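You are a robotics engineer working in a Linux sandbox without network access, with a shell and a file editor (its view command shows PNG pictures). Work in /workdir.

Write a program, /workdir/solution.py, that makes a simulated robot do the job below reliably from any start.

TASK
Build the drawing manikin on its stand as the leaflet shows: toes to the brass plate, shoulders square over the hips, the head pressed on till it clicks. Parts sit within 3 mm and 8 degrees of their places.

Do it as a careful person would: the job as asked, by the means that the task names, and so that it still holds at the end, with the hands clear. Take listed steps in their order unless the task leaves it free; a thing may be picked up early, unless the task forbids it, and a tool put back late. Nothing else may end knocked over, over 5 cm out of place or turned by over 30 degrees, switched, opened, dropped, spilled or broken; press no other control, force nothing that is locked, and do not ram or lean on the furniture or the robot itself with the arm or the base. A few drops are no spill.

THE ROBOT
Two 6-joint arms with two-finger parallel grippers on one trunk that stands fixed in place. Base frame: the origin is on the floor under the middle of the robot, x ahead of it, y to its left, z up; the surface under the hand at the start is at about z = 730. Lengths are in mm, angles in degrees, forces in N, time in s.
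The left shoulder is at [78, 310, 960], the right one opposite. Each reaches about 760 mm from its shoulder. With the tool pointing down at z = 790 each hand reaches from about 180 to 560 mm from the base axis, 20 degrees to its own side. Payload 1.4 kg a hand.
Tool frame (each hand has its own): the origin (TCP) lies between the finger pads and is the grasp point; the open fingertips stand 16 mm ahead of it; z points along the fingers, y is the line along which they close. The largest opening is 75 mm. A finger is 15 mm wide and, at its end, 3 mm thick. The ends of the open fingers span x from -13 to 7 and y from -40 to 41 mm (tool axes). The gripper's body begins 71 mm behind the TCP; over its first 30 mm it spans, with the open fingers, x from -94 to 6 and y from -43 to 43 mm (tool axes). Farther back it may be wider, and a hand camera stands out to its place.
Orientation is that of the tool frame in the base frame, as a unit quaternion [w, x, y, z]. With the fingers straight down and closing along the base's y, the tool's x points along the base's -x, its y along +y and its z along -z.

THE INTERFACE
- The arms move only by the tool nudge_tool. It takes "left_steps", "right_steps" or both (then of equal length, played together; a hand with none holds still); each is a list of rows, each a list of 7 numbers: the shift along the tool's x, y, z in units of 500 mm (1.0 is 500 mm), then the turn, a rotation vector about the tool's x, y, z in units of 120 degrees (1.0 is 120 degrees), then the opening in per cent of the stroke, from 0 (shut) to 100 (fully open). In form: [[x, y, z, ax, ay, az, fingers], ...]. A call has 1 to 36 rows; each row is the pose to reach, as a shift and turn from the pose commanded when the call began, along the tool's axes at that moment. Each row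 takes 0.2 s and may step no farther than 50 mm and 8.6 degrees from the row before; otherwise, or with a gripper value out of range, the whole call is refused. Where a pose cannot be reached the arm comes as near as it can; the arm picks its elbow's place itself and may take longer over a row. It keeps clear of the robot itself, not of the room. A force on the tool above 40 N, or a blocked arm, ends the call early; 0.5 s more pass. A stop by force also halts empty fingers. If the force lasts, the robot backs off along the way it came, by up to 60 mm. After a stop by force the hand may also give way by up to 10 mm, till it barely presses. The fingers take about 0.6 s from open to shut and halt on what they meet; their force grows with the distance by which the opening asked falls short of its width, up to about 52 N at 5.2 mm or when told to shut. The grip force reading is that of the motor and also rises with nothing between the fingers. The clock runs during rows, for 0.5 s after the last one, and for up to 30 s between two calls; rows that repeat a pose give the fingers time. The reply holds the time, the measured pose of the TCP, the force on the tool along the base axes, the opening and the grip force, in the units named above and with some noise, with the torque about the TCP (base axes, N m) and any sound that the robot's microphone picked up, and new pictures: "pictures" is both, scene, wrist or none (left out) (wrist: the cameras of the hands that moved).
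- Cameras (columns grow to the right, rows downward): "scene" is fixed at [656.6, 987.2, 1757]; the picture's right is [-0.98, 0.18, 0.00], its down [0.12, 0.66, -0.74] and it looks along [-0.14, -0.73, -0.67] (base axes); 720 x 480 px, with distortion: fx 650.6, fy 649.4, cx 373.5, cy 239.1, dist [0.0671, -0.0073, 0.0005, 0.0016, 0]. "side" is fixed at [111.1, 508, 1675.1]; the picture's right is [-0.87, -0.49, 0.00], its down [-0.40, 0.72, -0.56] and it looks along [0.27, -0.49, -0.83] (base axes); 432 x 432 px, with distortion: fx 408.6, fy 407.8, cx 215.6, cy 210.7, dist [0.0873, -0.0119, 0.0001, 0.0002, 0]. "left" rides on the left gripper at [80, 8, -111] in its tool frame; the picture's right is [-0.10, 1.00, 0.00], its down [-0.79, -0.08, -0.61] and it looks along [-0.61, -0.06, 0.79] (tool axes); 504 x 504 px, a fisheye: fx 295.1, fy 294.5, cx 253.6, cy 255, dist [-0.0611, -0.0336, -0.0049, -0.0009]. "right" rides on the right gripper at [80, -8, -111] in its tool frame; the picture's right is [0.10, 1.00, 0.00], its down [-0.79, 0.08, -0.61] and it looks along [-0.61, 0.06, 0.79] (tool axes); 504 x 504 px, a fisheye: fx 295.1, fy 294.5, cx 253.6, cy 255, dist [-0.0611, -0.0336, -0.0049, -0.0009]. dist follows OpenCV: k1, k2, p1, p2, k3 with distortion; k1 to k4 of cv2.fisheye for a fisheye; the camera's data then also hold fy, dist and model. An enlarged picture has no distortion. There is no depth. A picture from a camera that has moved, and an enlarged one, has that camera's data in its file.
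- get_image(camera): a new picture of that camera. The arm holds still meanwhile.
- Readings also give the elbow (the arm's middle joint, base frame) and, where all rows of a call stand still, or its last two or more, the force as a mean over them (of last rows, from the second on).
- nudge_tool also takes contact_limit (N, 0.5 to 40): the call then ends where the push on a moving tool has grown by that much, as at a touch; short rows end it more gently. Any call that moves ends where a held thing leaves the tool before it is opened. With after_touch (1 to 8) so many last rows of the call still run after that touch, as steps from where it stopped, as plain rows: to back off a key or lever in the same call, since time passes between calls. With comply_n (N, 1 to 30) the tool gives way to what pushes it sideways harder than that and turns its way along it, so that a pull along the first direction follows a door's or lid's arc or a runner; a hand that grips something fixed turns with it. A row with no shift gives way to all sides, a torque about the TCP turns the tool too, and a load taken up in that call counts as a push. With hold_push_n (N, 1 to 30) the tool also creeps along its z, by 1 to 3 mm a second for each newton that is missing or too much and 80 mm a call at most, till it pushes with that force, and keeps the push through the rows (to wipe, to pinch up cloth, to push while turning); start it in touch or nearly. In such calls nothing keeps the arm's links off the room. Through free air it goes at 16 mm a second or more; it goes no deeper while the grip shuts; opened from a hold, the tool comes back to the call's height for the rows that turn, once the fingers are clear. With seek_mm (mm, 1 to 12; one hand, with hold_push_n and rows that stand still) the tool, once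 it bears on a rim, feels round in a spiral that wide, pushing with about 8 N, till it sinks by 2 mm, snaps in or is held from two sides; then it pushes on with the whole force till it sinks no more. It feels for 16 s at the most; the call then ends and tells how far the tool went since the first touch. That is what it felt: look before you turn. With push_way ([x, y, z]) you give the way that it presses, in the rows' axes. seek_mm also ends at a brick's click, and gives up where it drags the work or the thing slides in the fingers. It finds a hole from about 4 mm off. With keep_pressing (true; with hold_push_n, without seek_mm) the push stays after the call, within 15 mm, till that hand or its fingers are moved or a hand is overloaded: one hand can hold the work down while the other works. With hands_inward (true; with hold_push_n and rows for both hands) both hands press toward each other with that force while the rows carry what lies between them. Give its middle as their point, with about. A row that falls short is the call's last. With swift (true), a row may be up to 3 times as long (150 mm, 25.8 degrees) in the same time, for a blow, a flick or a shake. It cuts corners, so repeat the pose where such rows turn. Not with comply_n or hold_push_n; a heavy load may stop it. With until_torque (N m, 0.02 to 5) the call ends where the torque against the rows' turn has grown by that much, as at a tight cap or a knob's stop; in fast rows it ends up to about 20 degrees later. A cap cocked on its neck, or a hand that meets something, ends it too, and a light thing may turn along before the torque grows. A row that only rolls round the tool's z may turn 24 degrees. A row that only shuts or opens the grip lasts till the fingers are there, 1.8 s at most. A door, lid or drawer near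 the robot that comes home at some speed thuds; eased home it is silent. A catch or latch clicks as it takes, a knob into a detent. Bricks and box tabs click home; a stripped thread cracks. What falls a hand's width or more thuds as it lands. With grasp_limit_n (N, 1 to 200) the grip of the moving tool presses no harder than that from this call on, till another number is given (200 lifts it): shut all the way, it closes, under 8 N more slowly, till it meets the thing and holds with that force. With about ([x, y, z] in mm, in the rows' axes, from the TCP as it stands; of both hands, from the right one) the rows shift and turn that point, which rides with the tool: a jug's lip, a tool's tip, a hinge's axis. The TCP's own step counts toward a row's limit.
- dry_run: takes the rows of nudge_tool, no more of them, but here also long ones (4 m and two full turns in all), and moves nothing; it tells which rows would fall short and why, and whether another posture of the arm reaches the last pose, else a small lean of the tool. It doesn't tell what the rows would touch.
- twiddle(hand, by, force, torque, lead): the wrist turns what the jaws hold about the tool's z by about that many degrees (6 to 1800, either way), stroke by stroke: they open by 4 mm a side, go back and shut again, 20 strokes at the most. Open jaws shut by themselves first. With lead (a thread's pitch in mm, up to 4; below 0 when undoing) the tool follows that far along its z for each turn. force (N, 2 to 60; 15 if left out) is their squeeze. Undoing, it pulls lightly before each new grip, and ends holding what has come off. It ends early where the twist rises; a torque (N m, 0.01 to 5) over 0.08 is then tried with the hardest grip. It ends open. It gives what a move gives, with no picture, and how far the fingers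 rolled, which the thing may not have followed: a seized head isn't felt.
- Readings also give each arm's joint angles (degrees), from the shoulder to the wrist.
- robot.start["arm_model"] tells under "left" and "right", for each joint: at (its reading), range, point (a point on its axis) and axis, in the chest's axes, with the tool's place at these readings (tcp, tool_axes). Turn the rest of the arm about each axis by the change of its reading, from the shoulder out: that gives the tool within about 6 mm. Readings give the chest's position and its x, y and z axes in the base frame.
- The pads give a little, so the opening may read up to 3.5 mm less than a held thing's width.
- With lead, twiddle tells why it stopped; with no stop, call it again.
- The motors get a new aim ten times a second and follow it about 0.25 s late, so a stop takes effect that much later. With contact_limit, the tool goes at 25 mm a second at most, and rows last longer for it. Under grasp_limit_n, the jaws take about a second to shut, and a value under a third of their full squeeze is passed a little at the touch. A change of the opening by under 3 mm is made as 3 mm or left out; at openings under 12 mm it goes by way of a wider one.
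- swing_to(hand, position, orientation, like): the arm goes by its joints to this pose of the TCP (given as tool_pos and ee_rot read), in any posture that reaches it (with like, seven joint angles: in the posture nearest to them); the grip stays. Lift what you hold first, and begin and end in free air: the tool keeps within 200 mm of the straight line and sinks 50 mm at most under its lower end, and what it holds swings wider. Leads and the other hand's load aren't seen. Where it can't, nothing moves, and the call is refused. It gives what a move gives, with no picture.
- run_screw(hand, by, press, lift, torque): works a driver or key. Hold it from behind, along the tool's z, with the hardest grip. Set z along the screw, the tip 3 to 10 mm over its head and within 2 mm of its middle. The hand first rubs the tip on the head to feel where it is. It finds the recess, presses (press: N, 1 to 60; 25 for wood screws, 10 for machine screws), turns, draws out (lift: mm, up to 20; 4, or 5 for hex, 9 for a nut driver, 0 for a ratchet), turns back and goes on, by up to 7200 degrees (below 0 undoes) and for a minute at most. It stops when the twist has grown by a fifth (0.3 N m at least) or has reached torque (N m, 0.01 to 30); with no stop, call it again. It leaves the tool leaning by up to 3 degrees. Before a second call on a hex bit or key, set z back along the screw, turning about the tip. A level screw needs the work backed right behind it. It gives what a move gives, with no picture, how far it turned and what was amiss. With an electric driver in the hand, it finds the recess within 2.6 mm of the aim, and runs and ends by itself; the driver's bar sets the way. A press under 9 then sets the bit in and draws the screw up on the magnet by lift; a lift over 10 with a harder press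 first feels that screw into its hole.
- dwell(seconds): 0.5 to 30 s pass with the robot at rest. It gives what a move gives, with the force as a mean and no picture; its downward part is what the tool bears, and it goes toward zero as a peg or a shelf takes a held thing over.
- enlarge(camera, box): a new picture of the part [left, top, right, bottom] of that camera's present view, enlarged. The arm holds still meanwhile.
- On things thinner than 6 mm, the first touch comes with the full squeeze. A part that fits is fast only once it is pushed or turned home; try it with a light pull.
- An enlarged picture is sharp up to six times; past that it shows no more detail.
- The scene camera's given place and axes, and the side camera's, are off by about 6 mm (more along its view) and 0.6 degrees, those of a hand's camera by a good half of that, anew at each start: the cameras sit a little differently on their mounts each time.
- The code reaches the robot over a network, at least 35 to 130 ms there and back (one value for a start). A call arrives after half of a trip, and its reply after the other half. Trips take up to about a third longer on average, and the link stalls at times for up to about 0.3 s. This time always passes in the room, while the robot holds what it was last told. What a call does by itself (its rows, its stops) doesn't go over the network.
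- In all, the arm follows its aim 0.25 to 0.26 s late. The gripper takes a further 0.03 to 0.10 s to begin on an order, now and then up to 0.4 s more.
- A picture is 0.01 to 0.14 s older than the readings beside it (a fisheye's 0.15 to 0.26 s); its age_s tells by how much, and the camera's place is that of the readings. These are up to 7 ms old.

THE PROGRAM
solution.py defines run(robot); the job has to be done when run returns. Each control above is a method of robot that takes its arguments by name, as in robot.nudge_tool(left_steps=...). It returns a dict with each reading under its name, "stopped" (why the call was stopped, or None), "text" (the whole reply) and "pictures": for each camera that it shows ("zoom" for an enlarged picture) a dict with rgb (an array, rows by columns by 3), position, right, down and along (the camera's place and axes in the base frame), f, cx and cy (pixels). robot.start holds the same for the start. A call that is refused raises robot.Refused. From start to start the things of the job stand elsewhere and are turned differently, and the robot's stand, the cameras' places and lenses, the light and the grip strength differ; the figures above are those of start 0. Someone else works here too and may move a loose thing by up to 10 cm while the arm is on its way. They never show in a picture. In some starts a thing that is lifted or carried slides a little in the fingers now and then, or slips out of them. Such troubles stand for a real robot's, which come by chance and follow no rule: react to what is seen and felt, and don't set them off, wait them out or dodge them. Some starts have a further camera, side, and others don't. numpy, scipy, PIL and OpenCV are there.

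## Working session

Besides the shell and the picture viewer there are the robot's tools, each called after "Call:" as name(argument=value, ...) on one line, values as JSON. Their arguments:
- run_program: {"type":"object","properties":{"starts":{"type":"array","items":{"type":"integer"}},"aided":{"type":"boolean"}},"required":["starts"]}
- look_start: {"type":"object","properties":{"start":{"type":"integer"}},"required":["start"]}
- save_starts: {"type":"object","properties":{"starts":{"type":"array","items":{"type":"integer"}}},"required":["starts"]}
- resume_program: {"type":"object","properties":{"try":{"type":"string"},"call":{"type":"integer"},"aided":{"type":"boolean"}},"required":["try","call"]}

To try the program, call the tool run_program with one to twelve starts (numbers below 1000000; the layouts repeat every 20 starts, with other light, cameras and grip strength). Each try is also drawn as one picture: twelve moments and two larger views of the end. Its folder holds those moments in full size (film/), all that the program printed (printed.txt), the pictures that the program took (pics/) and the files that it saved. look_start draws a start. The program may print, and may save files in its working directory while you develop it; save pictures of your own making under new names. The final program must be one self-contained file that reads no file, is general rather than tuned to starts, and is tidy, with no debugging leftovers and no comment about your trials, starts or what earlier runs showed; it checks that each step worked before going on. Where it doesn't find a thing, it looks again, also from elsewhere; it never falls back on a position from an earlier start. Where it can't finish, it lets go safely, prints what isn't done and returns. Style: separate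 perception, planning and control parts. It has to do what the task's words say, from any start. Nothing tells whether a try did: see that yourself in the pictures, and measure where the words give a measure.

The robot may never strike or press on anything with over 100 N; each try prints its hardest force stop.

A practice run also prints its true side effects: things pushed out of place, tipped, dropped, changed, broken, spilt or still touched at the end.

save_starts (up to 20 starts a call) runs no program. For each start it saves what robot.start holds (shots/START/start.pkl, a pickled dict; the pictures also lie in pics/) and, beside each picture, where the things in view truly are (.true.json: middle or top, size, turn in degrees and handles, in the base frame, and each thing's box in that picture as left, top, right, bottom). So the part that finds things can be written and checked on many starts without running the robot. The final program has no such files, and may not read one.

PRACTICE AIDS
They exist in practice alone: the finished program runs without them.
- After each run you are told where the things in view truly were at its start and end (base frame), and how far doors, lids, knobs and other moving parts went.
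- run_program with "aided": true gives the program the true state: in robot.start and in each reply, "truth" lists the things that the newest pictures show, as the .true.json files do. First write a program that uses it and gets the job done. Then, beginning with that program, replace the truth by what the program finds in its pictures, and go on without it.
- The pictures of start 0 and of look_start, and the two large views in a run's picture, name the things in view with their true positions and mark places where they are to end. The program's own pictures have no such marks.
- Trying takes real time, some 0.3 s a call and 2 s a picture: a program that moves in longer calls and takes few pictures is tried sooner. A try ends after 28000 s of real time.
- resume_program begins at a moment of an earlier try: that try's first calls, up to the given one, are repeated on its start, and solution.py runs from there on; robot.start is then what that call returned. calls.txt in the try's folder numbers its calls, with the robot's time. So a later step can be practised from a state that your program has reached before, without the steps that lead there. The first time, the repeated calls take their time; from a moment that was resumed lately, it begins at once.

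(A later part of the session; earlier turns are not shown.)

```bash
cd /workdir && cat src/f_plan.py src/g_arm.py
```

```text
# ======================================================================================
# Planning: clearances, routes, grasps and viewpoints.
# ======================================================================================

FAR = 45.0
LINK_RADIUS = 42.0
PITCHES = (50, 60, 40, 70, 30, 80)


class Trouble(Exception):
    """A step that cannot be done."""


class Slot:
    """A place in the manikin: the kind of part that goes there, and the seats (slot, index) it rests on."""

    def __init__(self, name, kind, *seats, over=0.0):
        self.name, self.kind, self.seats, self.over = name, kind, seats, over
        self.pin = seats[0][0].kind.pin - over if seats else 0
        self.part = None

    def carrier(self):
        """The part that takes this one along when it moves."""
        below = self.seats[0][0]
        while len(self.seats) > 1 and below.seats:
            below = below.seats[0][0]
        return below.part

    def target(self):
        """Where the part's origin has to be, given where the parts under it are now."""
        frames = [slot.part.pose @ slot.kind.seats[index] @ moved(Z, self.over) for slot, index in self.seats]
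        if len(frames) == 1:
            return frames[0]
        base = self.carrier().pose
        first, second = (origin(inv(base) @ T @ moved(Z, self.pin)) for T in frames)
        across = first - second
        return base @ frame((first + second) / 2 - self.pin * Z, Z * np.arctan2(-across[0], across[1]) / RAD)


def leaflet():
    """The stand, and the slots in the order in which the leaflet fills them."""
    def pair(name, kind, seats):
        return [Slot(f"{side} {name}", kind, seat) for side, seat in zip(("right", "left"), seats)]

    stand = Slot("stand", STAND)
    shins = pair("shin", SHIN, [(stand, 0), (stand, 1)])
    thighs = pair("thigh", THIGH, [(shin, 0) for shin in shins])
    hips = Slot("hips", HIPS, *[(thigh, 0) for thigh in thighs])
    waist = Slot("waist", WAIST, (hips, 0))
    chest = Slot("chest", CHEST, (hips, 0), over=origin(WAIST.seats[0])[2])
    head = Slot("head", HEAD, (chest, 2))
    arms = pair("upper arm", UPPER_ARM, [(chest, 0), (chest, 1)])
    forearms = pair("forearm", FOREARM, [(arm, 0) for arm in arms])
    hands = pair("hand", HAND, [(forearm, 0) for forearm in forearms])
    return stand, [*shins, *thighs, hips, waist, chest, head, *arms, *forearms, *hands]


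def attitude(yaw, pitch):
    """The tool pointing down, swung forward by pitch and then about the vertical by yaw."""
    return turned(Z, yaw) @ turned(Y, 180 - np.asarray(pitch))


def gripper_skin(width):
    return np.concatenate([PALM.skin] + [shape.skin + side * width / 2 * Y for side, shape in FINGERS.items()])


def link_points(hand, joints):
    """Points along the forearm and the wrist."""
    points = hand.linkage.chain(hand.true_joints(joints))[1]
    shares = np.linspace(0, 1, 6)[:, None]
    return np.concatenate([points[..., 2:3, :] * (1 - shares) + points[..., 3:4, :] * shares, points[..., 4:, :]], -2)


def strain(hand, joints):
    """Grows as joints near their ends, the elbow straightens or the wrist's axes line up."""
    margin = np.minimum(joints - hand.linkage.low, hand.linkage.high - joints)
    return (ramp(margin, 14, 0) ** 2).sum(-1) * 8 + 6 * ramp(joints[..., 2], 40, 10) ** 2 \
        + 6 * ramp(np.abs(joints[..., 4] - 90), 55, 85) ** 2


class Room:
    """What one hand has to keep clear of."""

    def __init__(self, world, hand, without=(), other_at=None):
        self.hand, self.floor = hand, origin(world.board.pose)[2]
        things = [part for part in world.parts if part not in without and part is not hand.held]
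        points = [apply(part.pose, part.shape.skin) for part in things]
        self.things = cKDTree(np.concatenate(points))
        self.back, self.span = world.back, world.span
        other = world.other(hand)
        joints, width, carried = other_at or (other.joints, other.width, other.carried())
        self.links = cKDTree(link_points(other, joints))
        self.gripper = cKDTree(apply(other.tool_at(joints), np.r_[gripper_skin(width), carried]))

    def distance(self, points, radius=0.0):
        """How far the nearest of these points is from anything, up to FAR."""
        height = points[:, 2] - self.floor
        bound = FAR + radius
        return min(height.min(), bound, (self.back + 0.6 * height - points[:, 0]).min(),
                   self.things.query(points, distance_upper_bound=bound)[0].min(),
                   self.gripper.query(points, distance_upper_bound=bound + 10)[0].min() - 10,
                   self.links.query(points[::3], distance_upper_bound=bound + LINK_RADIUS)[0].min() - LINK_RADIUS
                   ) - radius

    def straying(self, joints):
        """How far the hand reaches down beside the parts' area, where other things may stand."""
        points = apply(self.hand.tool_at(joints), PALM.skin)
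        beside = np.maximum(self.span[0] - points[:, 1], points[:, 1] - self.span[1])
        return max(np.minimum(beside, self.floor + 170 - points[:, 2]).max(), 0)

    def clearance(self, joints, skin):
        """For each posture of the arm, how far it and these points on its tool are from anything."""
        return np.array([min(self.distance(apply(tool, skin)), self.distance(links, LINK_RADIUS))
                         for tool, links in zip(self.hand.tool_at(joints), link_points(self.hand, joints))])


def joint_line(hand, start, stop, spacing):
    """Postures between two, such that the hand goes about that far from one to the next."""
    a, b = hand.linkage.pose(np.array([start, stop]))
    gap = difference(a, b)
    length = max(norm(gap[:3]), 3 * norm(gap[3:]), 3 * np.abs(stop - start).max())
    return np.linspace(start, stop, int(length / spacing) + 2)


def plan_route(world, hand, goal, width=None):
    """Postures that lead from the present one to the goal, well clear of everything."""
    room = Room(world, hand)
    skin = np.r_[gripper_skin(hand.width if width is None else width), hand.carried()]
    ends = np.array([hand.joints, goal])
    out = hand.outward
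    offsets = np.array([(0, 0, 0), (0, 0, 40), (0, 0, 90), (0, 0, 150), (-50, 0, 30), (-110, 0, 60), (-150, 0, 130),
                        (-30, 70 * out, 40), (-90, 110 * out, 90)], float)
    needs = np.minimum(room.clearance(ends, skin) - 1.5, 24)
    stubs = []
    for end, need in zip(ends, needs):
        vias, miss = hand.solve(frame(offsets) @ hand.tool_at(end), end)
        stubs.append([])
        for via, length in zip(vias[miss < 25], norm(offsets[miss < 25])):
            clear = room.clearance(joint_line(hand, end, via, 18), skin)
            if clear.min() >= need:
                stubs[-1].append((via, length, clear[-1]))
    pairs = sorted(itertools.product(*stubs), key=lambda pair: pair[0][1] + pair[1][1])
    best, route = 8.0, None
    for (first, _, first_clear), (second, _, second_clear) in pairs:
        if min(first_clear, second_clear) > best:
            clear = room.clearance(joint_line(hand, first, second, 22), skin).min()
            if clear > best:
                best, route = clear, [first, second, goal]
            if best >= 22:
                break
    if route is None:
        raise Trouble(f"the {hand.side} hand finds no clear way")
    return route


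class Stance:
    """A way for a hand to stand around a part: where its tool is, and along which line it comes and goes."""

    def __init__(self, grasp, joints, way, width, opening, cost):
        self.grasp, self.joints, self.way = grasp, joints, way
        self.width, self.opening, self.cost = width, opening, cost


def stances(world, hand, part, pose, grasps, width):
    """For each grasp (the tool in the part's frame), the stance around the part at this pose, or None."""
    room = Room(world, hand, without=[part])
    tools = pose @ grasps
    joints, miss = hand.solve(tools, hand.home)
    own = cKDTree(part.shape.skin)
    top = part.shape.points[:, 2].max()
    found = [None] * len(grasps)
    for i in np.flatnonzero((miss < 0.5) & (strain(hand, joints) < 5)):
        options = []
        for opening in np.unique(np.minimum([width + 12, width + 22], STROKE)):
            skin = gripper_skin(opening)
            around = min(room.clearance(joints[i:i + 1], skin)[0],
                         own.query(apply(grasps[i], skin), distance_upper_bound=FAR)[0].min() + 5)
            options.append((around, opening, skin))
        around, opening, skin = max(options, key=lambda option: option[0])
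        if around < 3:
            continue
        options = []
        for way in (-(width + 30) * grasps[i, :3, 2], (top - grasps[i, 2, 3] + 25) * Z,
                    unit(Z - grasps[i, :3, 2]) * (width + 45)):
            backed = frame(np.outer([0.3, 0.65, 1], way)) @ grasps[i]
            path, off = hand.solve(pose @ backed, joints[i])
            if off.max() < 0.5:
                clear = np.minimum(room.clearance(path, skin), [
                    own.query(apply(T, skin), distance_upper_bound=FAR)[0].min() + 6 for T in backed])
                options.append((min(clear.min(), around, 16) + 0.1 * clear[-1], way))
        if options:
            clear, way = max(options, key=lambda option: option[0])
            cost = (strain(hand, joints[i]) + 14 * ramp(clear, 20, 4) ** 2 + room.straying(joints[i]) / 8
                    + ((joints[i, 4] - 90) / 60) ** 2 + (joints[i, 0] / 50) ** 2)
            found[i] = Stance(grasps[i], joints[i], way, width, opening, cost)
    return found


def plan_transfer(world, part, goal, hands):
    """The hand, and its stances where the part is and where it is to go, that suit best."""
    kind, best = part.kind, (np.inf,)
    for pitch, hand, (height, depth, width, sides) in itertools.product(PITCHES, hands, kind.grips):
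        penalty = ((pitch - 52) / 20) ** 2 + depth / 12 + 2 * ramp(hand.outward * origin(part.pose)[1], 0, -100)
        if penalty >= best[0]:
            continue
        yaws = np.arange(-180, 180, 15) if sides is None else np.array(sides)
        grasps = moved(Z, height) @ attitude(yaws, pitch) @ frame((2, 0, -depth))
        there = stances(world, hand, part, goal, grasps, width)
        if not any(there):
            continue
        here = stances(world, hand, part, part.pose, grasps, width)
        for (i, pick), (j, place) in itertools.product(enumerate(here), enumerate(there)):
            if pick and place and (i == j or not kind.period) and pick.cost + place.cost + penalty < best[0]:
                best = (pick.cost + place.cost + penalty, hand, pick, place)
    if len(best) == 1:
        raise Trouble(f"no hand can take the {kind.name} to its place")
    return best[1:]


def plan_placing(world, hand, goal):
    """How to turn the held part about its axis, which leaves it the same, and the hand's stance at the goal."""
    part = hand.held
    spins = np.arange(0, 360, part.kind.period or 15)
    found = stances(world, hand, part, goal, turned(Z, spins) @ inv(part.pose) @ hand.tool.pose, hand.width + 1)
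    if not any(found):
        raise Trouble(f"the {hand.side} hand cannot set the {part.kind.name} down as it holds it")
    return min((pair for pair in zip(spins, found) if pair[1]), key=lambda pair: pair[1].cost)


def plan_watch(world, hand, spot, across=None, other_at=None, ignore=()):
    """A posture from which the hand's camera sees a spot closely, square to the direction across if one is given."""
    yaw, pitch, distance, lift = (grid.ravel() for grid in np.meshgrid(
        np.arange(-90, 91, 15), (35, 50, 62, 75), (190, 235, 290), (10, 25)))
    turn = attitude(yaw, pitch)
    sight = (turned(Z, yaw) @ turned(Y, lift))[:, :3, 0]
    eye = spot - distance[:, None] * sight
    tools = frame(eye) @ turn @ frame(-origin(hand.camera.rest))
    joints, miss = hand.solve(tools, hand.home)
    seen = (inv(tools @ hand.camera.rest) @ np.r_[spot, 1])[:, :3]
    below = np.arctan2(-seen[:, 1], seen[:, 2]) / RAD
    cost = strain(hand, joints) + distance / 100 + ((below - 12) / 15) ** 2 + lift / 30
    if across is not None:
        cost += 12 * (sight @ unit(across)) ** 2
    room = Room(world, hand, other_at=other_at)
    blinds = Room(world, hand, without=ignore, other_at=other_at)
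    skin = gripper_skin(STROKE)
    best = (np.inf, None)
    for i in np.argsort(cost):
        if miss[i] < 1 and cost[i] < best[0]:
            clear = room.clearance(joints[i:i + 1], skin)[0]
            line = np.linspace(eye[i], spot - 22 * sight[i], 30)
            hidden = min(blinds.things.query(line)[0].min(), blinds.gripper.query(line[:-5])[0].min())
            total = cost[i] + 6 * ramp(clear, 40, 22) + 5 * ramp(hidden, 16, 3) + room.straying(joints[i]) / 8
            if clear > 22 and total < best[0]:
                best = (total, joints[i])
    if best[1] is None:
        raise Trouble(f"the {hand.side} hand finds no place to look from")
    return best[1]


# ======================================================================================
# Control 1: moving one arm, whose joints are soft and stick.
# ======================================================================================


class Arm:
    """A joint slips only once its command leads it by some way; under a lesser pull it creeps."""

    CREEP_PULL = np.array([0.33, 1.1, 0.55, 0.8, 0.5, 0.5])
    CREEP_RATE = np.array([0.023, 0.0072, 0.021, 0.005, 0.002, 0.006])  # per second
    STIFFNESS = np.array([1.4, 1.4, 1.4, 0.17, 0.17, 0.17])  # N m per degree

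    def __init__(self, robot, world, hand):
        self.robot, self.world, self.hand = robot, world, hand
        self.lead = np.array([[0.5, 1.3, 1.05, 1.45, 1.0, 0.85], [-0.5, -1.85, -1.45, -1.5, -1.0, -0.85]])
        self.fingers = 100.0
        self.lost = False
        self.reply = robot.start

    def take(self, reply):
        self.reply = reply
        for hand in self.world.hands:
            hand.take(reply)

    def send(self, commands, **options):
        """Plays joint commands, one a row, as steps of the tool."""
        hand = self.hand
        rows, last = [], hand.command
        for command in commands:
            gap = difference(*hand.linkage.pose(np.array([last, command])))
            rows += list(np.linspace(last, command, int(max(norm(gap[:3]) / 45, norm(gap[3:]) / 7.5)) + 2)[1:])
            last = command
        for first in range(0, len(rows), 36):
            chunk = np.array(rows[first:first + 36])
            steps = twist(inv(hand.linkage.pose(hand.command)) @ hand.linkage.pose(chunk)) / ([500] * 3 + [120] * 3)
            steps = [[*map(float, step), self.fingers] for step in steps]
            reply = self.robot.nudge_tool(**{hand.side + "_steps": steps}, pictures="none", **options)
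            self.lost = bool(reply["stopped"])
            hand.command = hand.read(reply) if self.lost else chunk[-1]
            self.take(reply)
            if self.lost:
                break
        return self.reply

    def regain(self):
        """After a stop the command is unknown; a move to where the hand is makes it known again."""
        side, reply = self.hand.side, self.reply
        self.hand.command, self.lost = self.hand.read(reply), False
        self.take(self.robot.swing_to(hand=side, position=reply[side + "_tool_pos"],
                                      orientation=reply[side + "_ee_rot"], like=reply[side + "_joint angles"]))

    def steady(self):
        """Takes the pull off the joints, but for enough to keep the first one's backlash taken up."""
        pull = np.eye(6)[0] * np.copysign(0.2, self.hand.pull[0])
        for _ in range(3):
            self.send([self.hand.command_for(self.hand.joints, pull)])
            if abs(self.hand.pull[0]) > self.hand.TAUT:
                break

    def follow(self, postures, spacing=26):
        """Goes through the postures, each joint's command leading it by what its friction takes."""
        hand = self.hand
        commands, way, last = [], np.zeros(6), hand.joints
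        for posture in postures:
            if np.abs(posture - last).max() > 0.02:
                change = posture - last
                way = np.sign(change) * (np.abs(change) > 0.15)
                lead = np.select([way > 0, way < 0], self.lead)
                commands += list(hand.command_for(joint_line(hand, last, posture, spacing)[1:], lead))
                last = posture
        if commands:
            self.send(commands + commands[-1:] * 2 + [hand.command_for(last, np.eye(6)[0] * 0.25 * way[0])])
            short = np.clip(last - hand.joints, -0.6, 0.6) * (np.abs(change) > 1) * (not self.lost)
            self.lead += 0.15 * short * np.array([way > 0, way < 0])
        return self.reply

    def travel(self, joints, width=None):
        if self.lost:
            self.regain()
        return self.follow(plan_route(self.world, self.hand, joints, width))

    def postures(self, goals):
        joints, miss = self.hand.solve(goals, self.hand.joints)
        if miss.max() > 3:
            raise Trouble(f"the {self.hand.side} hand cannot reach")
        return joints

    def slide(self, goal, spacing=12):
        """A straight move of the tool; it ends some two millimetres off."""
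        tool = self.hand.tool.pose
        count = int(norm(origin(goal) - origin(tool)) / 20) + 1
        return self.follow(self.postures(between(tool, goal, np.arange(1, count + 1) / count)), spacing)

    def creep(self, point, goal, within=0.2, axis=Z, patience=150):
        """Brings a point of the tool to a goal, slowly and without slips: across the axis sooner than along it."""
        hand = self.hand
        deadline = self.reply["time_s"] + patience
        while True:
            error = goal - apply(hand.tool.pose, point)
            if norm(error) < within or self.reply["time_s"] > deadline or self.lost:
                break
            along = error @ axis
            step = error + (np.clip(along, -1, 1) - along) * axis
            J = hand.linkage.jacobian(hand.true_joints(hand.joints), point)[:3]
            seconds = np.linalg.pinv(J * self.CREEP_PULL * self.CREEP_RATE) @ step
            duration = max(np.abs(seconds).max(), 2.5)
            pull = self.CREEP_PULL * seconds / duration
            self.send([hand.command_for(hand.joints, pull)] * int(min(duration - 1, 6) / 0.2))
        self.steady()
        return norm(error)

    def press(self, point, force):
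        """Pulls at the joints so that a point of the tool bears with this force on what it touches."""
        hand = self.hand
        torque = force @ hand.linkage.jacobian(hand.true_joints(hand.joints), point)[:3] / RAD / 1000
        command = hand.command_for(hand.joints, torque / self.STIFFNESS)
        return self.send(list(np.linspace(hand.command, command, 4)[1:]) + [command] * 2)

    def grip(self, width, **options):
        self.fingers = float(np.clip(width / STROKE * 100, 0, 100))
        return self.send([self.hand.command] * 4, **options)

    def picture(self, points=None):
        """A view from this hand's camera: all of it, or enlarged around some points."""
        side = self.hand.side
        if points is None:
            return self.hand.view(self.robot.get_image(camera=side)["pictures"][side])
        reply = self.robot.enlarge(camera=side, box=self.hand.frame_around(points))
        return self.hand.view(reply["pictures"]["zoom"])
```

```bash
cd /workdir && cat src/h_job.py devlib.py devrun.py x5.py dev.py build.sh t2.py sba.py; cat sba.json
```

```text
# ======================================================================================
# Control 2: the job, step by step.
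# ======================================================================================


class Astray(Trouble):
    """A part is not where it was thought to be."""


def outline(*parts):
    return np.concatenate([apply(part.pose, part.shape.points) for part in parts])


class Builder:
    def __init__(self, robot):
        self.robot = robot
        self.world = World(robot.start)
        self.belief = self.world.belief
        self.arms = {hand: Arm(robot, self.world, hand) for hand in self.world.hands}
        self.stand, self.slots = leaflet()

    # ---- Looking ----

    def glance(self, hand):
        """A whole picture from one hand, which tells where that hand truly is."""
        view = self.arms[hand].picture()
        self.belief.fit([view], [part for part in self.world.parts if part.parent not in self.tools] + hand.fingers)
        return view

    @property
    def tools(self):
        return [hand.tool for hand in self.world.hands]

    def measure(self, part, hands, doubt, around=np.zeros((0, 3))):
        """Finds a part anew in enlarged pictures, allowing for that much of an unseen motion."""
        views = [self.arms[hand].picture(np.r_[outline(part), around]) for hand in hands]
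        for hand in hands:
            self.belief.blur(hand.tool, TOOL_PLAY * 0.4)
        saved = self.belief.save()
        for scale in (1, 4):
            self.belief.blur(part, part.unsure(doubt * scale))
            if self.belief.fit(views, self.world.parts)[part] > 0.5:
                return
            self.belief.restore(saved)
        raise Astray(f"the {part.kind.name} is not where it was")

    def measure_at(self, slot, part, hands, doubt):
        """Finds a part together with the top of what it is to rest on."""
        for other in self.slots:
            if other.part and other.part is not part:
                self.belief.blur(other.part, other.part.unsure(JOSTLED))
        below = apply(slot.target(), [(x, y, -45) for x in (-25, 25) for y in (-25, 25)])
        self.measure(part, hands, doubt, below)
        return twist(inv(slot.target()) @ part.pose)

    # ---- Handling ----

    def take_hold(self, hand, part, width):
        arm = self.arms[hand]
        arm.grip(0, grasp_limit_n=20)
        if abs(hand.width + 1 - width) > 5:
            raise Trouble(f"the fingers did not close on the {part.kind.name} as they should")
        arm.grip(0, grasp_limit_n=40)
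        rest = inv(hand.tool.pose) @ part.pose
        rest = moved(Y, -apply(rest, origin(inv(rest)) * Z)[1]) @ rest
        self.belief.hang(part, hand.tool, rest, part.unsure(IN_HAND))
        hand.held = part

    def pick(self, hand, part, stance):
        arm = self.arms[hand]

        def grasp(share=0.0):
            return part.pose @ frame(stance.way * share) @ stance.grasp

        arm.grip(stance.opening)
        arm.travel(hand.solve(grasp(1), stance.joints)[0])
        self.glance(hand)
        self.measure(part, [hand], ON_BOARD * 2)
        arm.slide(grasp(0.2))
        arm.slide(grasp(), 6)
        arm.steady()
        self.measure(part, [hand], ON_BOARD * 0.5)
        if norm(origin(grasp()) - origin(hand.tool.pose)) > 1.5:
            arm.creep(np.zeros(3), origin(grasp()), within=1)
        self.take_hold(hand, part, stance.width)
        arm.slide(moved(Z, 40) @ hand.tool.pose)
        self.measure(part, [hand], IN_HAND)

    def tool_for(self, hand, slot, height):
        """Where the tool is when the held part is that high over its seat."""
        return slot.target() @ moved(Z, height) @ inv(hand.held.pose) @ hand.tool.pose

    def bring(self, hand, slot):
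        """Carries the held part to over its pin, where the other hand watches it from the side."""
        part, other = hand.held, self.world.other(hand)
        spin, stance = plan_placing(self.world, hand, slot.target())
        self.belief.hang(part, hand.tool, inv(hand.tool.pose) @ part.pose @ turned(Z, -spin), part.unsure(IN_HAND))
        hover = hand.solve(self.tool_for(hand, slot, slot.pin + 20), stance.joints)[0]
        spot = origin(slot.target() @ moved(Z, slot.pin))
        sight = spot - origin(self.tool_for(hand, slot, slot.pin) @ hand.camera.rest)
        self.arms[other].travel(plan_watch(self.world, other, spot, sight, (hover, hand.width, hand.carried()),
                                           [part] + [below.part for below, _ in slot.seats]))
        self.glance(other)
        self.arms[hand].travel(hover)
        return stance

    def engage(self, hand, slot):
        """Lines the socket up with the pin and lowers it until the pin is in."""
        arm, part = self.arms[hand], hand.held
        doubt = IN_HAND
        for _ in range(9):
            arm.steady()
            error = self.measure_at(slot, part, self.world.hands, doubt)
            gap, aside = error[2] - slot.pin, norm(error[:2])
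            if gap < -2 and aside < 2:
                return
            doubt = IN_HAND * 0.3
            if gap > 9 or aside > 4 or norm(error[3:5]) > 2 or (part.kind.period and abs(error[5]) > 1.5):
                arm.slide(self.tool_for(hand, slot, slot.pin + 5), 6)
            else:
                target = slot.target()
                goal = origin(target @ moved(Z, slot.pin + (1.2 if aside > 0.5 else -3.5)))
                arm.creep(origin(inv(hand.tool.pose) @ part.pose), goal, axis=target[:3, 2])
        raise Trouble(f"the {slot.name} does not go onto its pin")

    def lower(self, hand, slot):
        """Slides the held part down its pin."""
        for _ in range(4):
            self.arms[hand].slide(self.tool_for(hand, slot, 1), 4)
            if self.measure_at(slot, hand.held, self.world.hands, IN_HAND * 0.5)[2] < 4:
                return

    def press_home(self, hand, slot):
        """Presses the held part down, harder and harder, until it clicks."""
        arm, part = self.arms[hand], hand.held
        for force in range(4, 37, 4):
            reply = arm.press(origin(inv(hand.tool.pose) @ part.pose), -force * slot.target()[:3, 2])
            if "click" in reply["text"].lower():
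                break
        arm.press(np.zeros(3), np.zeros(3))
        arm.steady()

    def let_go(self, hand, slot, stance):
        """Opens the fingers, and tells how far the part then is from its place."""
        part, carrier = hand.held, slot.carrier()
        self.arms[hand].grip(stance.opening)
        hand.held = None
        self.belief.hang(part, carrier, inv(carrier.pose) @ slot.target(), part.unsure(LET_GO))
        return self.measure_at(slot, part, self.world.hands, LET_GO * 0.5)

    def fill(self, slot):
        loose = [part for part in self.world.parts if part.kind is slot.kind and part.parent is self.world.board]
        target = slot.target()
        part = min(loose, key=lambda part: norm(origin(part.pose) - origin(target)))
        hand, pick, _ = plan_transfer(self.world, part, target, self.world.hands)
        self.pick(hand, part, pick)
        stance = self.bring(hand, slot)
        self.engage(hand, slot)
        self.lower(hand, slot)
        if slot.kind is HEAD:
            self.press_home(hand, slot)
        self.let_go(hand, slot, stance)
        slot.part = part
        self.arms[hand].slide(frame(slot.target()[:3, :3] @ stance.way) @ hand.tool.pose)
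        for each in (hand, self.world.other(hand)):
            self.arms[each].travel(each.home)
PLACES=[(SHIN,555,136),(THIGH,555,199),(UPPER_ARM,455,136),(FOREARM,455,201),(HAND,455,266),(HIPS,555,276),(WAIST,373,171),(SHIN,555,-94),(THIGH,555,-157),(UPPER_ARM,455,-94),(FOREARM,455,-159),(HAND,455,-224),(CHEST,555,-264),(HEAD,373,-129),(STAND,520,21)]
def overlay(view,found,scale=2,gain=1.3):
    im=cv2.resize(np.clip(view.rgb[:,:,::-1]*gain,0,255).astype(np.uint8),None,fx=scale,fy=scale,interpolation=cv2.INTER_CUBIC)
    for c in found:
        if c.view is not view: continue
        uv=c.motion()[0]
        for u,cl,off in zip(uv,c.clear,c.offset):
            col=(0,0,255) if cl<.3 else (0,255,255) if abs(off)>1.5 else (0,255,0)
            cv2.circle(im,tuple(np.round(((u+.5)*scale-.5)*8).astype(int)),9,col,-1,cv2.LINE_AA,3)
    return im
def known(W):
    W.board.rest=moved(Z,742); W.belief.fade(W.board,[0,0,2,0,0,0])
    for k,x,y in PLACES: W.add(k,frame((x,y,0)),2)
    W.back=625; W.span=(-320,330)
    return W.parts
def angles(T):
    z=T[:3,2]; return round(np.degrees(np.arctan2(z[1],z[0]))),round(np.degrees(np.arccos(-z[2])))
import pickle,time,os,traceback,builtins
np.set_printoptions(precision=2,suppress=True,linewidth=250)
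DEV=dict(n=0,world=None,t=0,W=[],t0=time.time())
def log(*a):
    with open('log.txt','a') as f: builtins.print(*a,file=f)
_fit=Belief.fit; _view=Hand.view; _take=Arm.take; _winit=World.__init__
def winit(self,start): DEV['world']=self; _winit(self,start)
World.__init__=winit
def view(self,picture):
    v=_view(self,picture); v.picture=picture; v.side=self.side; return v
Hand.view=view
def take(self,reply):
    DEV['last']=reply; DEV['t']=reply.get('time_s',DEV.get('t')); s=self.hand.side
    if reply.get('stopped'): log('   STOPPED',DEV['t'],reply['stopped'])
    for l in reply.get('text','').splitlines():
        if not l.startswith(('left','right','time_s','chest','head pan')): log('   TEXT',DEV['t'],l[:250])
    r=_take(self,reply)
    DEV['W'].append((DEV['t'],s,self.hand.joints,self.hand.pull,reply[s+'_wrist_force'],reply[s+'_ft_torque'],self.hand.width))
    return r
Arm.take=take
def fit(self,views,wanted,*a,**k):
    n=DEV['n']=DEV['n']+1; self.found=None
    os.makedirs('d',exist_ok=True)
    pics=[dict(v.picture,rgb=cv2.imencode('.png',v.picture['rgb'])[1],side=v.side) for v in views]
    before=devstate(DEV['world']); idx=[self.nodes.index(w) for w in wanted]
    m=_fit(self,views,wanted,*a,**k)
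    pickle.dump((before,idx,pics,devstate(DEV['world'])),open(f'd/{n:03d}.pkl','wb'))
    cv2.imwrite(f'd/{n:03d}.jpg',np.hstack([overlay(v,self.found,1.5) for v in views]),[cv2.IMWRITE_JPEG_QUALITY,85])
    DEV['m']=m
    log(f"      fit {n} t={DEV.get('t')}",' '.join(f"{getattr(getattr(b,'kind',0),'name','f')}:{x:.2f}" for b,x in m.items() if x>.15))
    return m
Belief.fit=fit
def devstate(W):
    B=W.belief; ix=lambda n:None if n is None or n not in B.nodes else B.nodes.index(n)
    return dict(state=B.state.copy(),spread=B.spread.astype(np.float32),nodes=[(ix(n.parent),n.rest,n.span,getattr(getattr(n,'kind',0),'name',None),getattr(n,'joints',None),n.pose) for n in B.nodes],hands=[(h.width,ix(h.held),h.grey) for h in W.hands],back=W.back,span=W.span)
class Spy:
    def __init__(s,r): s.r=r; s.start=r.start; s.Refused=r.Refused
    def __getattr__(s,n):
        f=getattr(s.r,n)
        def g(**k):
            r=f(**k); DEV['calls']=DEV.get('calls',0)+1
            if r.get('truth'): DEV['truth']=r['truth']
            return r
        return g
def truth(part):
    t=DEV.get('truth') or []
    if isinstance(t,dict): t=t.get('things',t)
    t=[x for x in t if x['name'].endswith('manikin '+part.kind.name)]
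    if not t: return ''
    x=min(t,key=lambda x:norm(x['centre']-apply(part.pose,part.shape.middle))); return (x['centre'],x['yaw'],x['tilt'])
def wrapm(cls,name,fmt):
    f=getattr(cls,name,None)
    if f is None: return
    def g(self,*a,**k):
        try: r=f(self,*a,**k)
        except Exception as e:
            log(f'  !{name}',type(e).__name__,e); raise
        log(f'  {name}',f"t={DEV['t']} c={DEV.get('calls')}",*fmt(self,r,*a,**k)); return r
    setattr(cls,name,g)
F=lambda h:DEV['last'][h.side+'_wrist_force']
wrapm(Builder,'measure_at',lambda s,r,slot,part,*a:(slot.name,r,'m',round(DEV['m'][part],2),'own',s.belief.state[part.span],truth(part)))
wrapm(Builder,'take_hold',lambda s,r,h,part,w:(h.side,'width',h.width,w,DEV['last'][h.side+'_finger_force']))
wrapm(Builder,'pick',lambda s,r,h,part,st:(angles(st.grasp),'inhand',s.belief.state[part.span],'m',round(DEV['m'][part],2),truth(part)))
wrapm(Builder,'bring',lambda s,r,h,slot:(angles(r.grasp),round(r.cost,1),h.joints.round(0),'watch',angles(s.world.other(h).tool.pose)))
wrapm(Builder,'fill',lambda s,r,slot:('=====',slot.name,'real',round(time.time()-DEV['t0'])))
wrapm(Arm,'creep',lambda s,r,*a,**k:(round(r,2),))
wrapm(Arm,'press',lambda s,r,p,f:(f,F(s.hand),r[s.hand.side+'_ft_torque'],origin(s.hand.tool.pose),s.hand.pull))
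def run(robot):
    robot=Spy(robot); b=Builder(robot); W=b.world; B=W.belief; P=known(W); b.stand.part=P[-1]
    try:
        for h in W.hands: B.fit([h.view(robot.start['pictures'][h.side])],h.fingers)
        for h,a in b.arms.items():
            a.travel(h.home); b.glance(h)
        for h,a in b.arms.items():
            for x,y,z,yaw,p in((340,170,980,0,30),(370,330,960,-35,32),(340,130,1000,25,25)):
                a.travel(h.solve(frame((x,y*h.outward,z))@attitude(yaw*h.outward,p),h.home)[0]); b.glance(h)
            a.travel(h.home)
            log(h.side,B.state[h.wrist.span],B.state[h.camera.span])
        for slot in b.slots: b.fill(slot)
        for h in W.hands: b.glance(h)
    except Exception: print(traceback.format_exc()[-500:]); log(traceback.format_exc())
    pickle.dump(DEV['W'],open('W.pkl','wb'))
import glob,pickle,os,sys,json,time,copy
for f in sorted(glob.glob('/workdir/src/*.py')): exec(compile(open(f).read(),f,'exec'))
from mont import mont
np.set_printoptions(precision=2,suppress=True,linewidth=200)
exec(open('/workdir/devlib.py').read())
KINDS={k.name:k for k in (STAND,SHIN,THIGH,HIPS,WAIST,CHEST,HEAD,UPPER_ARM,FOREARM,HAND)}
_starts={}
def load(f,after=True):
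    before,idx,pics,aft=pickle.load(open(f,'rb')); S=aft if after else before
    sf=os.path.dirname(f)+'/../start.pkl'
    if not os.path.exists(sf): sf=f"shots/{int(f.split('_start')[1].split('/')[0])%20}/start.pkl"
    if sf not in _starts: _starts[sf]=pickle.load(open(sf,'rb'))
    W=World(_starts[sf]); B=W.belief
    for n in S['nodes'][len(B.nodes):]:
        p=Part(KINDS[n[3]],None,n[1]); B.nodes.append(p); W.parts.append(p)
    for node,n in zip(B.nodes,S['nodes']):
        node.parent=None if n[0] is None else B.nodes[n[0]]; node.rest=n[1]; node.span=n[2]
        if n[4] is not None: node.joints=n[4]
    B.state=S['state'].copy(); B.spread=S['spread'].astype(float); B.refresh()
    for h,(w,held,g) in zip(W.hands,S['hands']): h.width=w; h.held=None if held is None else B.nodes[held]; h.grey=g
    W.back=S['back']; W.span=S.get('span',(-320,330))
    V=[]
    for p in pics:
        p=dict(p,rgb=cv2.imdecode(p['rgb'],1)); v=W.hands[p['side']=='right'].view(p); v.side=p['side']; V.append(v)
    return W,V,[B.nodes[i] for i in idx]
#!/bin/bash
# usage: build.sh experiment.py
cd /workdir; cat src/*.py devlib.py devrun.py "$@" > solution.py; python3 -m py_compile solution.py
exec(open('dev.py').read())
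st=pickle.load(open('shots/1/start.pkl','rb'))
W=World(st); P=known(W); B=W.belief
for h in W.hands: h.wrist.joints=h.home
B.refresh(); print(W.hands[0].home)
shL,thL,uL,fL,hL,hips,waist,shR,thR,uR,fR,hR,chest,head,stand=P
seq=[(shL,stand,0),(shR,stand,1),(thL,shL,0),(thR,shR,0),(hips,thL,None),(waist,hips,0),(chest,waist,0),(head,chest,2),(uL,chest,0),(uR,chest,1),(fL,uL,0),(fR,uR,0),(hL,fL,0),(hR,fR,0)]
for part,par,i in seq:
    rest=par.kind.seats[i or 0]@(moved(Y,-17.7) if i is None else np.eye(4)); goal=par.pose@rest
    t=time.time()
    try:
        h,pick,place=plan_transfer(W,part,goal,W.hands)
        print(part.kind.name,h.side,'pick',angles(pick.grasp),origin(pick.grasp).round(0),pick.opening,pick.way.round(0),round(pick.cost,1),pick.joints.round(0),'\n     place',angles(place.grasp),place.opening,place.way.round(0),round(place.cost,1),place.joints.round(0),round(time.time()-t,1))
        t=time.time(); o=W.other(h); spot=origin(goal@moved(Z,14)); cam=origin(goal@place.grasp@h.camera.rest)
        q=plan_watch(W,o,spot,spot-cam,(place.joints,30,np.zeros((0,3))),[part,par]); T=o.tool_at(q)
        print('     watch',angles(T),round(norm(origin(T@o.camera.rest)-spot)),q.round(0),round(time.time()-t,1))
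    except Trouble as e: print(part.kind.name,e)
    B.hang(part,par,rest,part.unsure(LET_GO))
# shape refinement: python3 sba.py kind[,kind] runs...
exec(open('dev.py').read())
def R(p,n): return np.reshape(p,(-1,n))
def sh(p): return [frame((0,s*p[0],p[1]),(-s*30,0,0)) for s in(1,-1)]
M={
'hips':(lambda p:[loft([(0,p[0],p[1]),(p[2],p[3],p[4]),(p[5],p[6],p[7]),(p[8],p[9],p[10]),(36,p[11],p[12])],square=[p[13],p[13],p[14],p[14],p[14]],around=40),pin(moved(Z,36),34)],
   [16.5,28.5,5.85,18.3,31.3,16,18.7,31,31,15.8,27.3,13.5,23.5,2.5,2.4]),
'waist':(lambda p:[loft([(0,p[0]),(p[1],p[2]),(9,p[3]),(18-p[1],p[2]),(18,p[0])])],[13.2,4.7,15.4,16]),
'thigh':(lambda p:[loft([(0,p[0]),(p[1],p[2]),(p[3],p[4]),(62,p[5])]),ball(p[6],p[7],62,78),pin(moved(Z,78))],[9.22,26.8,12.05,51.9,13.5,11.54,69.26,11.64]),
'shin':(lambda p:[loft([(0,p[0]),(p[1],p[2]),(p[3],p[4]),(p[5],p[6]),(p[7],p[8]),(70,p[9])]),ball(p[10],p[11],70,86),
   loft([(6.2,3,6),(7,p[12]-.75,p[13]-.75),(8.7,p[12],p[13]),(p[14]-2.5,p[12],p[13]),(p[14]-.8,p[12]-.75,p[13]-.75),(p[14],p[12]-2.5,p[13]-2.5)],square=5,at=frame((0,0,p[12]),(0,-90,0))),pin(moved(Z,86))],
   [8.92,15.6,8.95,22.3,7.08,40.5,8.86,57.9,11.05,9.67,78.13,9.98,5.5,8.5,32]),
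'chest':(lambda p:[loft([(0,p[0],p[1]),(p[2],p[3],p[4]),(p[5],p[6],p[7]),(p[8],p[9],p[10]),(p[11],p[12],p[13])],square=p[14],around=40),loft([(p[11],p[15]),(72,p[15])]),
   *(ball(0,p[18],-p[18],p[19],at=s) for s in sh(p[16:18])),*(pin(s@moved(Z,p[19])) for s in sh(p[16:18])),pin(moved(Z,72))],
   [14.22,22.8,23.76,18.99,29.42,44.78,20.16,31.68,58.7,18.17,28.08,64.24,8.14,15.9,2.6,7.16,39,52.3,10.89,7.67]),
'head':(lambda p:[loft([(0,p[0]),*R(p[1:11],2),(44,p[11])])],[7.07,3.3,9.83,15.78,14.41,29.27,16.09,37.87,12.74,41.24,8.61,3.18]),
'upper arm':(lambda p:[loft([(0,p[0]),(p[1],p[2]),(42.3,p[3])]),ball(p[4],p[5],42.3,55),pin(moved(Z,55))],[8.44,16.6,9.78,8.15,49.1,7.96]),
'forearm':(lambda p:[loft([(0,p[0]),(p[1],p[2]),(42,p[3])]),pin(moved(Z,42))],[7.66,14,8.28,5.94]),
'hand':(lambda p:[loft([(0,p[0]),(p[1],p[2]),(p[3],p[4])]),loft([(13.85,p[5],p[6]),*R(p[7:13],3),(44,p[13],p[14])])],[6.09,4.8,7,15.85,6.7,2.75,6.31,22.2,5.12,10.42,34.16,5,10.1,3.17,5.61]),
'stand':(lambda p:[loft([(6,p[0]),(p[1],p[0]),(22,p[2])],WALNUT,around=64),block([(z,p[3],p[4],-p[5],p[5]) for z in(22,22.6)],BRASS),pin(frame((0,18,22))),pin(frame((0,-18,22)))],[60,17.7,54.7,-49,-37,20]),
}
names=sys.argv[1].replace('_',' ').split(','); files=[f for r in sys.argv[2:] for f in sorted(glob.glob(r+'/d/*.pkl'))]
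def pts(n,p): return np.concatenate([r.reshape(-1,3) for r,_ in M[n][0](p)])
Pm={n:np.array(M[n][1],float) for n in names}
if os.path.exists('sba.json'): Pm.update({k:np.array(v) for k,v in json.load(open('sba.json')).items() if k in names})
use=[]
for f in files:
    W,V,_=load(f)
    bodies=[n for n in W.belief.nodes if n.shape is not None]
    if V[0].lens.fisheye is None:
        c=[c for v in V for c in contours(v,bodies,[p for p in W.parts if p.kind.name in names]) if len(c.uv)>80]
        if c: use.append(f)
rng=np.random.default_rng(0); use=list(rng.permutation(use)[:int(os.environ.get('N',60))]); print(len(use),'dumps')
for it in range(4):
    S={n:Shape(*M[n][0](Pm[n])) for n in names}
    D={n:np.stack([(pts(n,Pm[n]+d*.01)-pts(n,Pm[n]))/.01 for d in np.eye(len(Pm[n]))],-1) for n in names}
    H={n:0 for n in names}; G={n:0 for n in names}; E={n:[] for n in names}
    for f in use:
        W,V,_=load(f); B=W.belief; T=[p for p in W.parts if p.kind.name in names]
        for p in T:
            p.shape=S[p.kind.name]; B.blur(p,p.unsure(np.array([.5,.5,.5,1,1,1]) if p.parent is not W.board else np.array([.5,.5,.1,.1,.1,1])))
        m=B.fit(V,W.parts,3)
        for p in T:
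            n=p.kind.name; C=[c for c in B.found if c.body is p and len(c.uv)>40]
            if not C or m[p]<.5: continue
            rows=[];off=[];w=[]
            for i,c in enumerate(C):
                r=c.motion()[1]; a,b=(S[n].points[S[n].edges[:,k]] for k in(0,1))
                t=np.clip(((c.point[:,None]-a)*(b-a)).sum(-1)/np.maximum(((b-a)**2).sum(-1),1e-9),0,1)
                e=norm(a+t[...,None]*(b-a)-c.point[:,None]).argmin(1); t=t[np.arange(len(e)),e][:,None,None]
                dp=D[n][S[n].edges[e,0]]*(1-t)+D[n][S[n].edges[e,1]]*t
                k=np.median(norm(r[:,:3])); nu=np.zeros((len(e),4*len(C))); nu[:,4*i:4*i+4]=np.c_[c.normal*k*.1,(c.material!=STEEL)*.25,(c.material==STEEL)*.6]
                rows.append(np.c_[np.einsum('ni,nij->nj',r[:,:3],dp),r*([1,1,1,2,2,2] if p.parent is not W.board else [1,1,.3,.2,.2,2]),nu]); off.append(c.offset)
                s=np.hypot(.35,.1*k); w.append(c.clear/(1+(c.offset/(2.5*s))**2)/s**2*min(1,2/k)); E[n]+=list(np.abs(c.offset/k)[c.clear>.5])
            A=np.vstack(rows); o=np.concatenate(off); w=np.concatenate(w); k=len(Pm[n])
            h=A.T@(A*w[:,None]); g=A.T@(w*o); L=h[:k,k:]@inv(h[k:,k:]+np.eye(len(g)-k))
            H[n]=H[n]+h[:k,:k]-L@h[k:,:k]; G[n]=G[n]+g[:k]-L@g[k:]
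    for n in names:
        if not len(E[n]): continue
        Pm[n]=Pm[n]+1.2*np.linalg.solve(H[n]+np.eye(len(Pm[n]))*3,G[n]); print(n,len(E[n]),'med %.3f p90 %.3f'%(np.median(E[n]),np.quantile(E[n],.9)),Pm[n].round(2).tolist() if it==3 else '')
old=json.load(open('sba.json')) if os.path.exists('sba.json') else {}
json.dump({**old,**{k:v.tolist() for k,v in Pm.items()}},open('sba.json','w'))
{"hips": [16.74135436392819, 27.931689580096755, 3.0321354489266277, 18.952868615683826, 31.343218671804426, 14.107315385195573, 19.014221163641473, 31.225146153937928, 29.917772673634726, 16.523504778740403, 27.160593355936317, 14.11055160698497, 23.064299804022788, 2.5672729379149617, 2.6562630891398267], "waist": [13.134953155036492, 4.401381191477747, 15.197894803634886, 15.917417908656768], "shin": [8.983006084182993, 15.76713261575793, 8.888138917541138, 21.971873034204844, 7.133219949428508, 34.773809181204754, 8.22999584359311, 57.77393971842211, 11.053846989046782, 9.640118067698056, 77.98079850492101, 10.012836915620069, 5.449105708966603, 8.51438559923361, 31.81880672710323], "thigh": [9.403335866967565, 29.987248146121388, 12.276575543416975, 51.58122424558564, 13.413045798459237, 11.308856813224525, 68.82868107784127, 11.626578887135246], "stand": [60.077719511026714, 17.48239595423329, 55.07435165984818, -48.92215079664173, -37.06079390120326, 19.69532234315137]}
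```

View /workdir/start0/pics/000_scene.png

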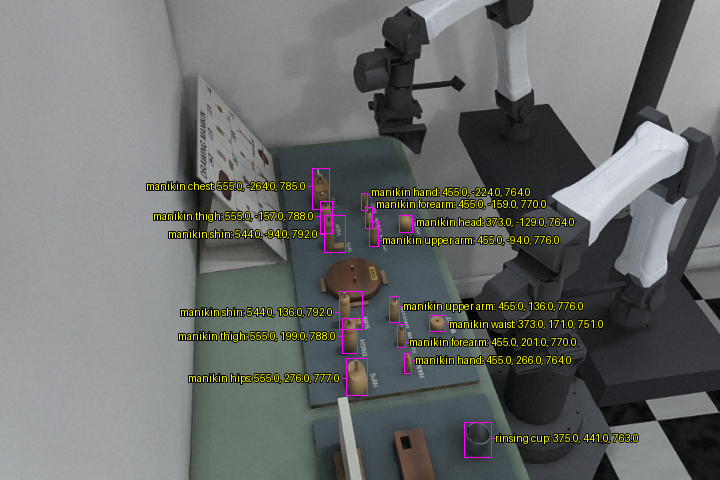

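```bash
cd /workdir && grep -hE "measure_at|creep|bring|=====" runs/014_start1/log.txt | cut -c1-110 | head -60; ls runs/014_start1; head -c 600 runs/014_start1/calls.txt
```

```text
  creep t=74.9 c=31 0.77
  bring t=89.3 c=38 (-14, 50) 0.5 [ 34.  33. 105.  -7. 104.  12.] watch (75, 50)
  measure_at t=90.0 c=41 right shin [-5.74 -2.54 28.02  0.02 -0.57 -1.05] m 0.88 own [ 0.66 -0.32 -0.18 -0.27 
  measure_at t=92.8 c=45 right shin [ 0.69 -1.45 20.65 -0.46 -0.08 -0.18] m 0.87 own [ 0.57 -0.4  -0.14 -0.4  
  creep t=233.4 c=70 0.2
  measure_at t=234.9 c=74 right shin [-0.44 -0.6  15.08 -0.56  0.42 -0.08] m 0.84 own [ 0.62 -0.79 -0.2  -0.71
  creep t=246.1 c=77 0.18
  measure_at t=246.8 c=80 right shin [-0.03  0.27 15.25 -0.62  0.4   0.2 ] m 0.85 own [ 0.55 -0.81 -0.11 -0.76
  creep t=403.1 c=106 0.46
  measure_at t=403.8 c=109 right shin [-0.2   0.06 10.4  -0.49  0.78  0.22] m 0.83 own [ 0.51 -1.11 -0.19 -0.9
  measure_at t=406.0 c=112 right shin [ 0.18  0.28  2.82 -0.19 -0.33 -1.07] m 0.64 own [ 0.77 -1.13  0.22 -0.9
  measure_at t=408.0 c=115 right shin [-0.13  0.15  0.32 -0.02  0.3  -0.9 ] m 0.67 own [-0.13  0.15  0.32 -0.0
  fill t=419.0 c=118 ===== right shin real 295
  creep t=543.4 c=143 0.8
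  bring t=558.0 c=150 (74, 39) 0.8 [ 29.  48.  68.  34.  65. -43.] watch (-15, 62)
  measure_at t=558.8 c=153 left shin [-0.19  1.54 36.2  -0.47 -0.11  1.61] m 0.94 own [-0.17  0.23 -0.49 -0.73
  measure_at t=561.7 c=157 left shin [-0.31 -2.49 17.79 -0.33 -0.04  0.78] m 0.87 own [-0.05 -0.11 -0.05 -1.11
  creep t=667.2 c=175 0.1
  measure_at t=668.0 c=178 left shin [-0.36 -1.34 14.93 -1.76 -0.06  0.13] m 0.83 own [-0.05 -1.52 -0.05 -2.53
  creep t=688.9 c=182 0.1
  measure_at t=689.7 c=185 left shin [-0.21 -0.19 15.3  -2.31 -0.04  0.16] m 0.86 own [-0.1  -2.18 -0.   -3.11
  measure_at t=692.7 c=189 left shin [-0.2  -0.35 10.6  -0.29  0.38 -0.73] m 0.82 own [-0.27 -2.32  0.13 -3.18
  measure_at t=694.9 c=192 left shin [-0.09 -0.09  3.4  -0.25 -0.15  0.36] m 0.85 own [-0.28 -2.53  0.1  -3.32
  measure_at t=697.0 c=195 left shin [ 0.1  -0.23 -0.49 -0.33 -0.14  0.47] m 0.72 own [ 0.1  -0.23 -0.49 -0.33
  fill t=708.1 c=198 ===== left shin real 447
  creep t=754.5 c=212 0.92
  bring t=769.5 c=219 (-44, 50) 0.3 [ 26.  25.  96.   9.  75. -12.] watch (46, 61)
  measure_at t=770.3 c=222 right thigh [-2.81  4.55 28.92  0.71  0.78  0.16] m 0.92 own [-0.43  0.26 -0.17  0.
  measure_at t=773.1 c=226 right thigh [-0.1   1.15 21.01 -0.35  0.08 -0.07] m 0.91 own [-0.35  0.23  0.05  0.
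  creep t=882.6 c=244 0.17
  measure_at t=883.4 c=247 right thigh [-0.23  0.13 15.16 -0.25  0.6  -0.22] m 0.92 own [-0.22  0.23 -0.03  0.
  creep t=1006.0 c=268 0.14
  measure_at t=1006.8 c=271 right thigh [ 0.06  0.05 10.61 -0.15  0.58 -0.27] m 0.98 own [-0.28  0.41  0.19 -0
  measure_at t=1009.0 c=274 right thigh [ 0.14  0.14  2.9   0.1  -1.22 -0.11] m 0.97 own [-0.11  0.2   0.15 -0
  measure_at t=1011.0 c=277 right thigh [-0.03  0.04  0.09  0.2   0.07 -0.  ] m 0.97 own [-0.03  0.04  0.09  0
  fill t=1021.4 c=280 ===== right thigh real 644
  creep t=1075.5 c=295 0.32
  bring t=1092.4 c=302 (75, 51) 0.6 [ 26.  38.  74.  30.  54. -41.] watch (-15, 62)
  measure_at t=1093.1 c=305 left thigh [-2.79 -1.19 34.32  1.26  0.59  0.65] m 0.79 own [-0.18  0.11 -0.3   1.
  measure_at t=1096.1 c=309 left thigh [ 0.98 -0.77 21.67 -0.03 -0.33 -0.29] m 0.77 own [ 0.07  0.04 -0.29  0.
  creep t=1248.4 c=335 1.51
  measure_at t=1249.2 c=338 left thigh [-0.18 -0.27 13.83 -0.41 -0.27 -0.42] m 0.81 own [ 0.25  0.04 -0.07  0.
  creep t=1335.0 c=354 0.13
  measure_at t=1335.7 c=357 left thigh [ 0.16 -0.03 10.54 -0.76 -0.24 -0.43] m 0.79 own [ 0.31 -0.07  0.03  0.
  measure_at t=1337.9 c=360 left thigh [ 0.62 -0.06  2.6   0.34 -0.76  0.07] m 0.82 own [ 0.4   0.22  0.08  0.
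  measure_at t=1339.9 c=363 left thigh [0.33 0.14 0.25 0.16 0.04 0.  ] m 0.84 own [0.33 0.14 0.25 0.16 0.04 0.
  fill t=1351.0 c=366 ===== left thigh real 848
  creep t=1417.0 c=383 0.78
  bring t=1434.5 c=390 (0, 50) 1.8 [ 38.  29.  79.  27. 116.  25.] watch (90, 50)
  measure_at t=1435.2 c=393 hips [-1.85 -3.12 25.37  0.7   3.14 -1.48] m 0.83 own [-1.13 -0.21 -0.63  0.06  2.
  measure_at t=1438.3 c=397 hips [ 1.53  1.05 14.88  0.05 -0.43 -1.28] m 0.7 own [-0.52 -0.27 -0.54 -0.03  1.9
  creep t=1496.2 c=409 0.18
  measure_at t=1496.9 c=412 hips [-0.09 -0.   15.14 -0.07 -0.54 -1.8 ] m 0.72 own [-0.35 -0.27 -0.55 -0.12  1.
  measure_at t=1499.7 c=416 hips [-1.85  2.2  18.85 -0.12 -0.48 -0.15] m 0.74 own [-0.3  -0.35 -0.38 -0.2   1.
  creep t=1637.3 c=438 0.11
  measure_at t=1638.0 c=441 hips [ 0.18 -0.69 14.85 -0.38 -0.59 -0.36] m 0.73 own [-0.   -0.4  -0.41 -0.24  1.
  creep t=1654.7 c=445 0.12
  measure_at t=1655.5 c=448 hips [ 0.7   0.74 15.38 -0.26 -1.31 -0.22] m 0.76 own [ 0.45 -0.37 -0.32 -0.24  0.
  creep t=1669.6 c=451 0.13
  measure_at t=1670.4 c=454 hips [-0.03  0.05 15.12 -0.36 -1.92 -0.44] m 0.75 own [ 0.2  -0.39 -0.17 -0.34 -0.
W.pkl
calls.txt
d
film
film.png
log.txt
pics
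printed.txt
solution.py
1 3.0 s nudge_tool
2 3.1 s get_image
3 5.9 s nudge_tool
4 5.9 s get_image
5 8.8 s nudge_tool
6 8.8 s get_image
7 12.0 s nudge_tool
8 12.1 s get_image
9 16.3 s nudge_tool
10 16.4 s get_image
11 19.4 s nudge_tool
12 21.8 s nudge_tool
13 21.8 s get_image
14 25.1 s nudge_tool
15 25.1 s get_image
16 29.2 s nudge_tool
17 29.2 s get_image
18 32.2 s nudge_tool
19 38.4 s nudge_tool
20 42.1 s nudge_tool
21 42.2 s get_image
22 42.5 s enlarge
23 45.0 s nudge_tool
24 46.9 s nudge_tool
25 47.6 s nudge_tool
26 47.7 s enlarge
27 54.4 s nudge_tool
28 61.0 s nudge_tool
29 67.5 s nudge_tool
30 74.1 s nudge_tool
```

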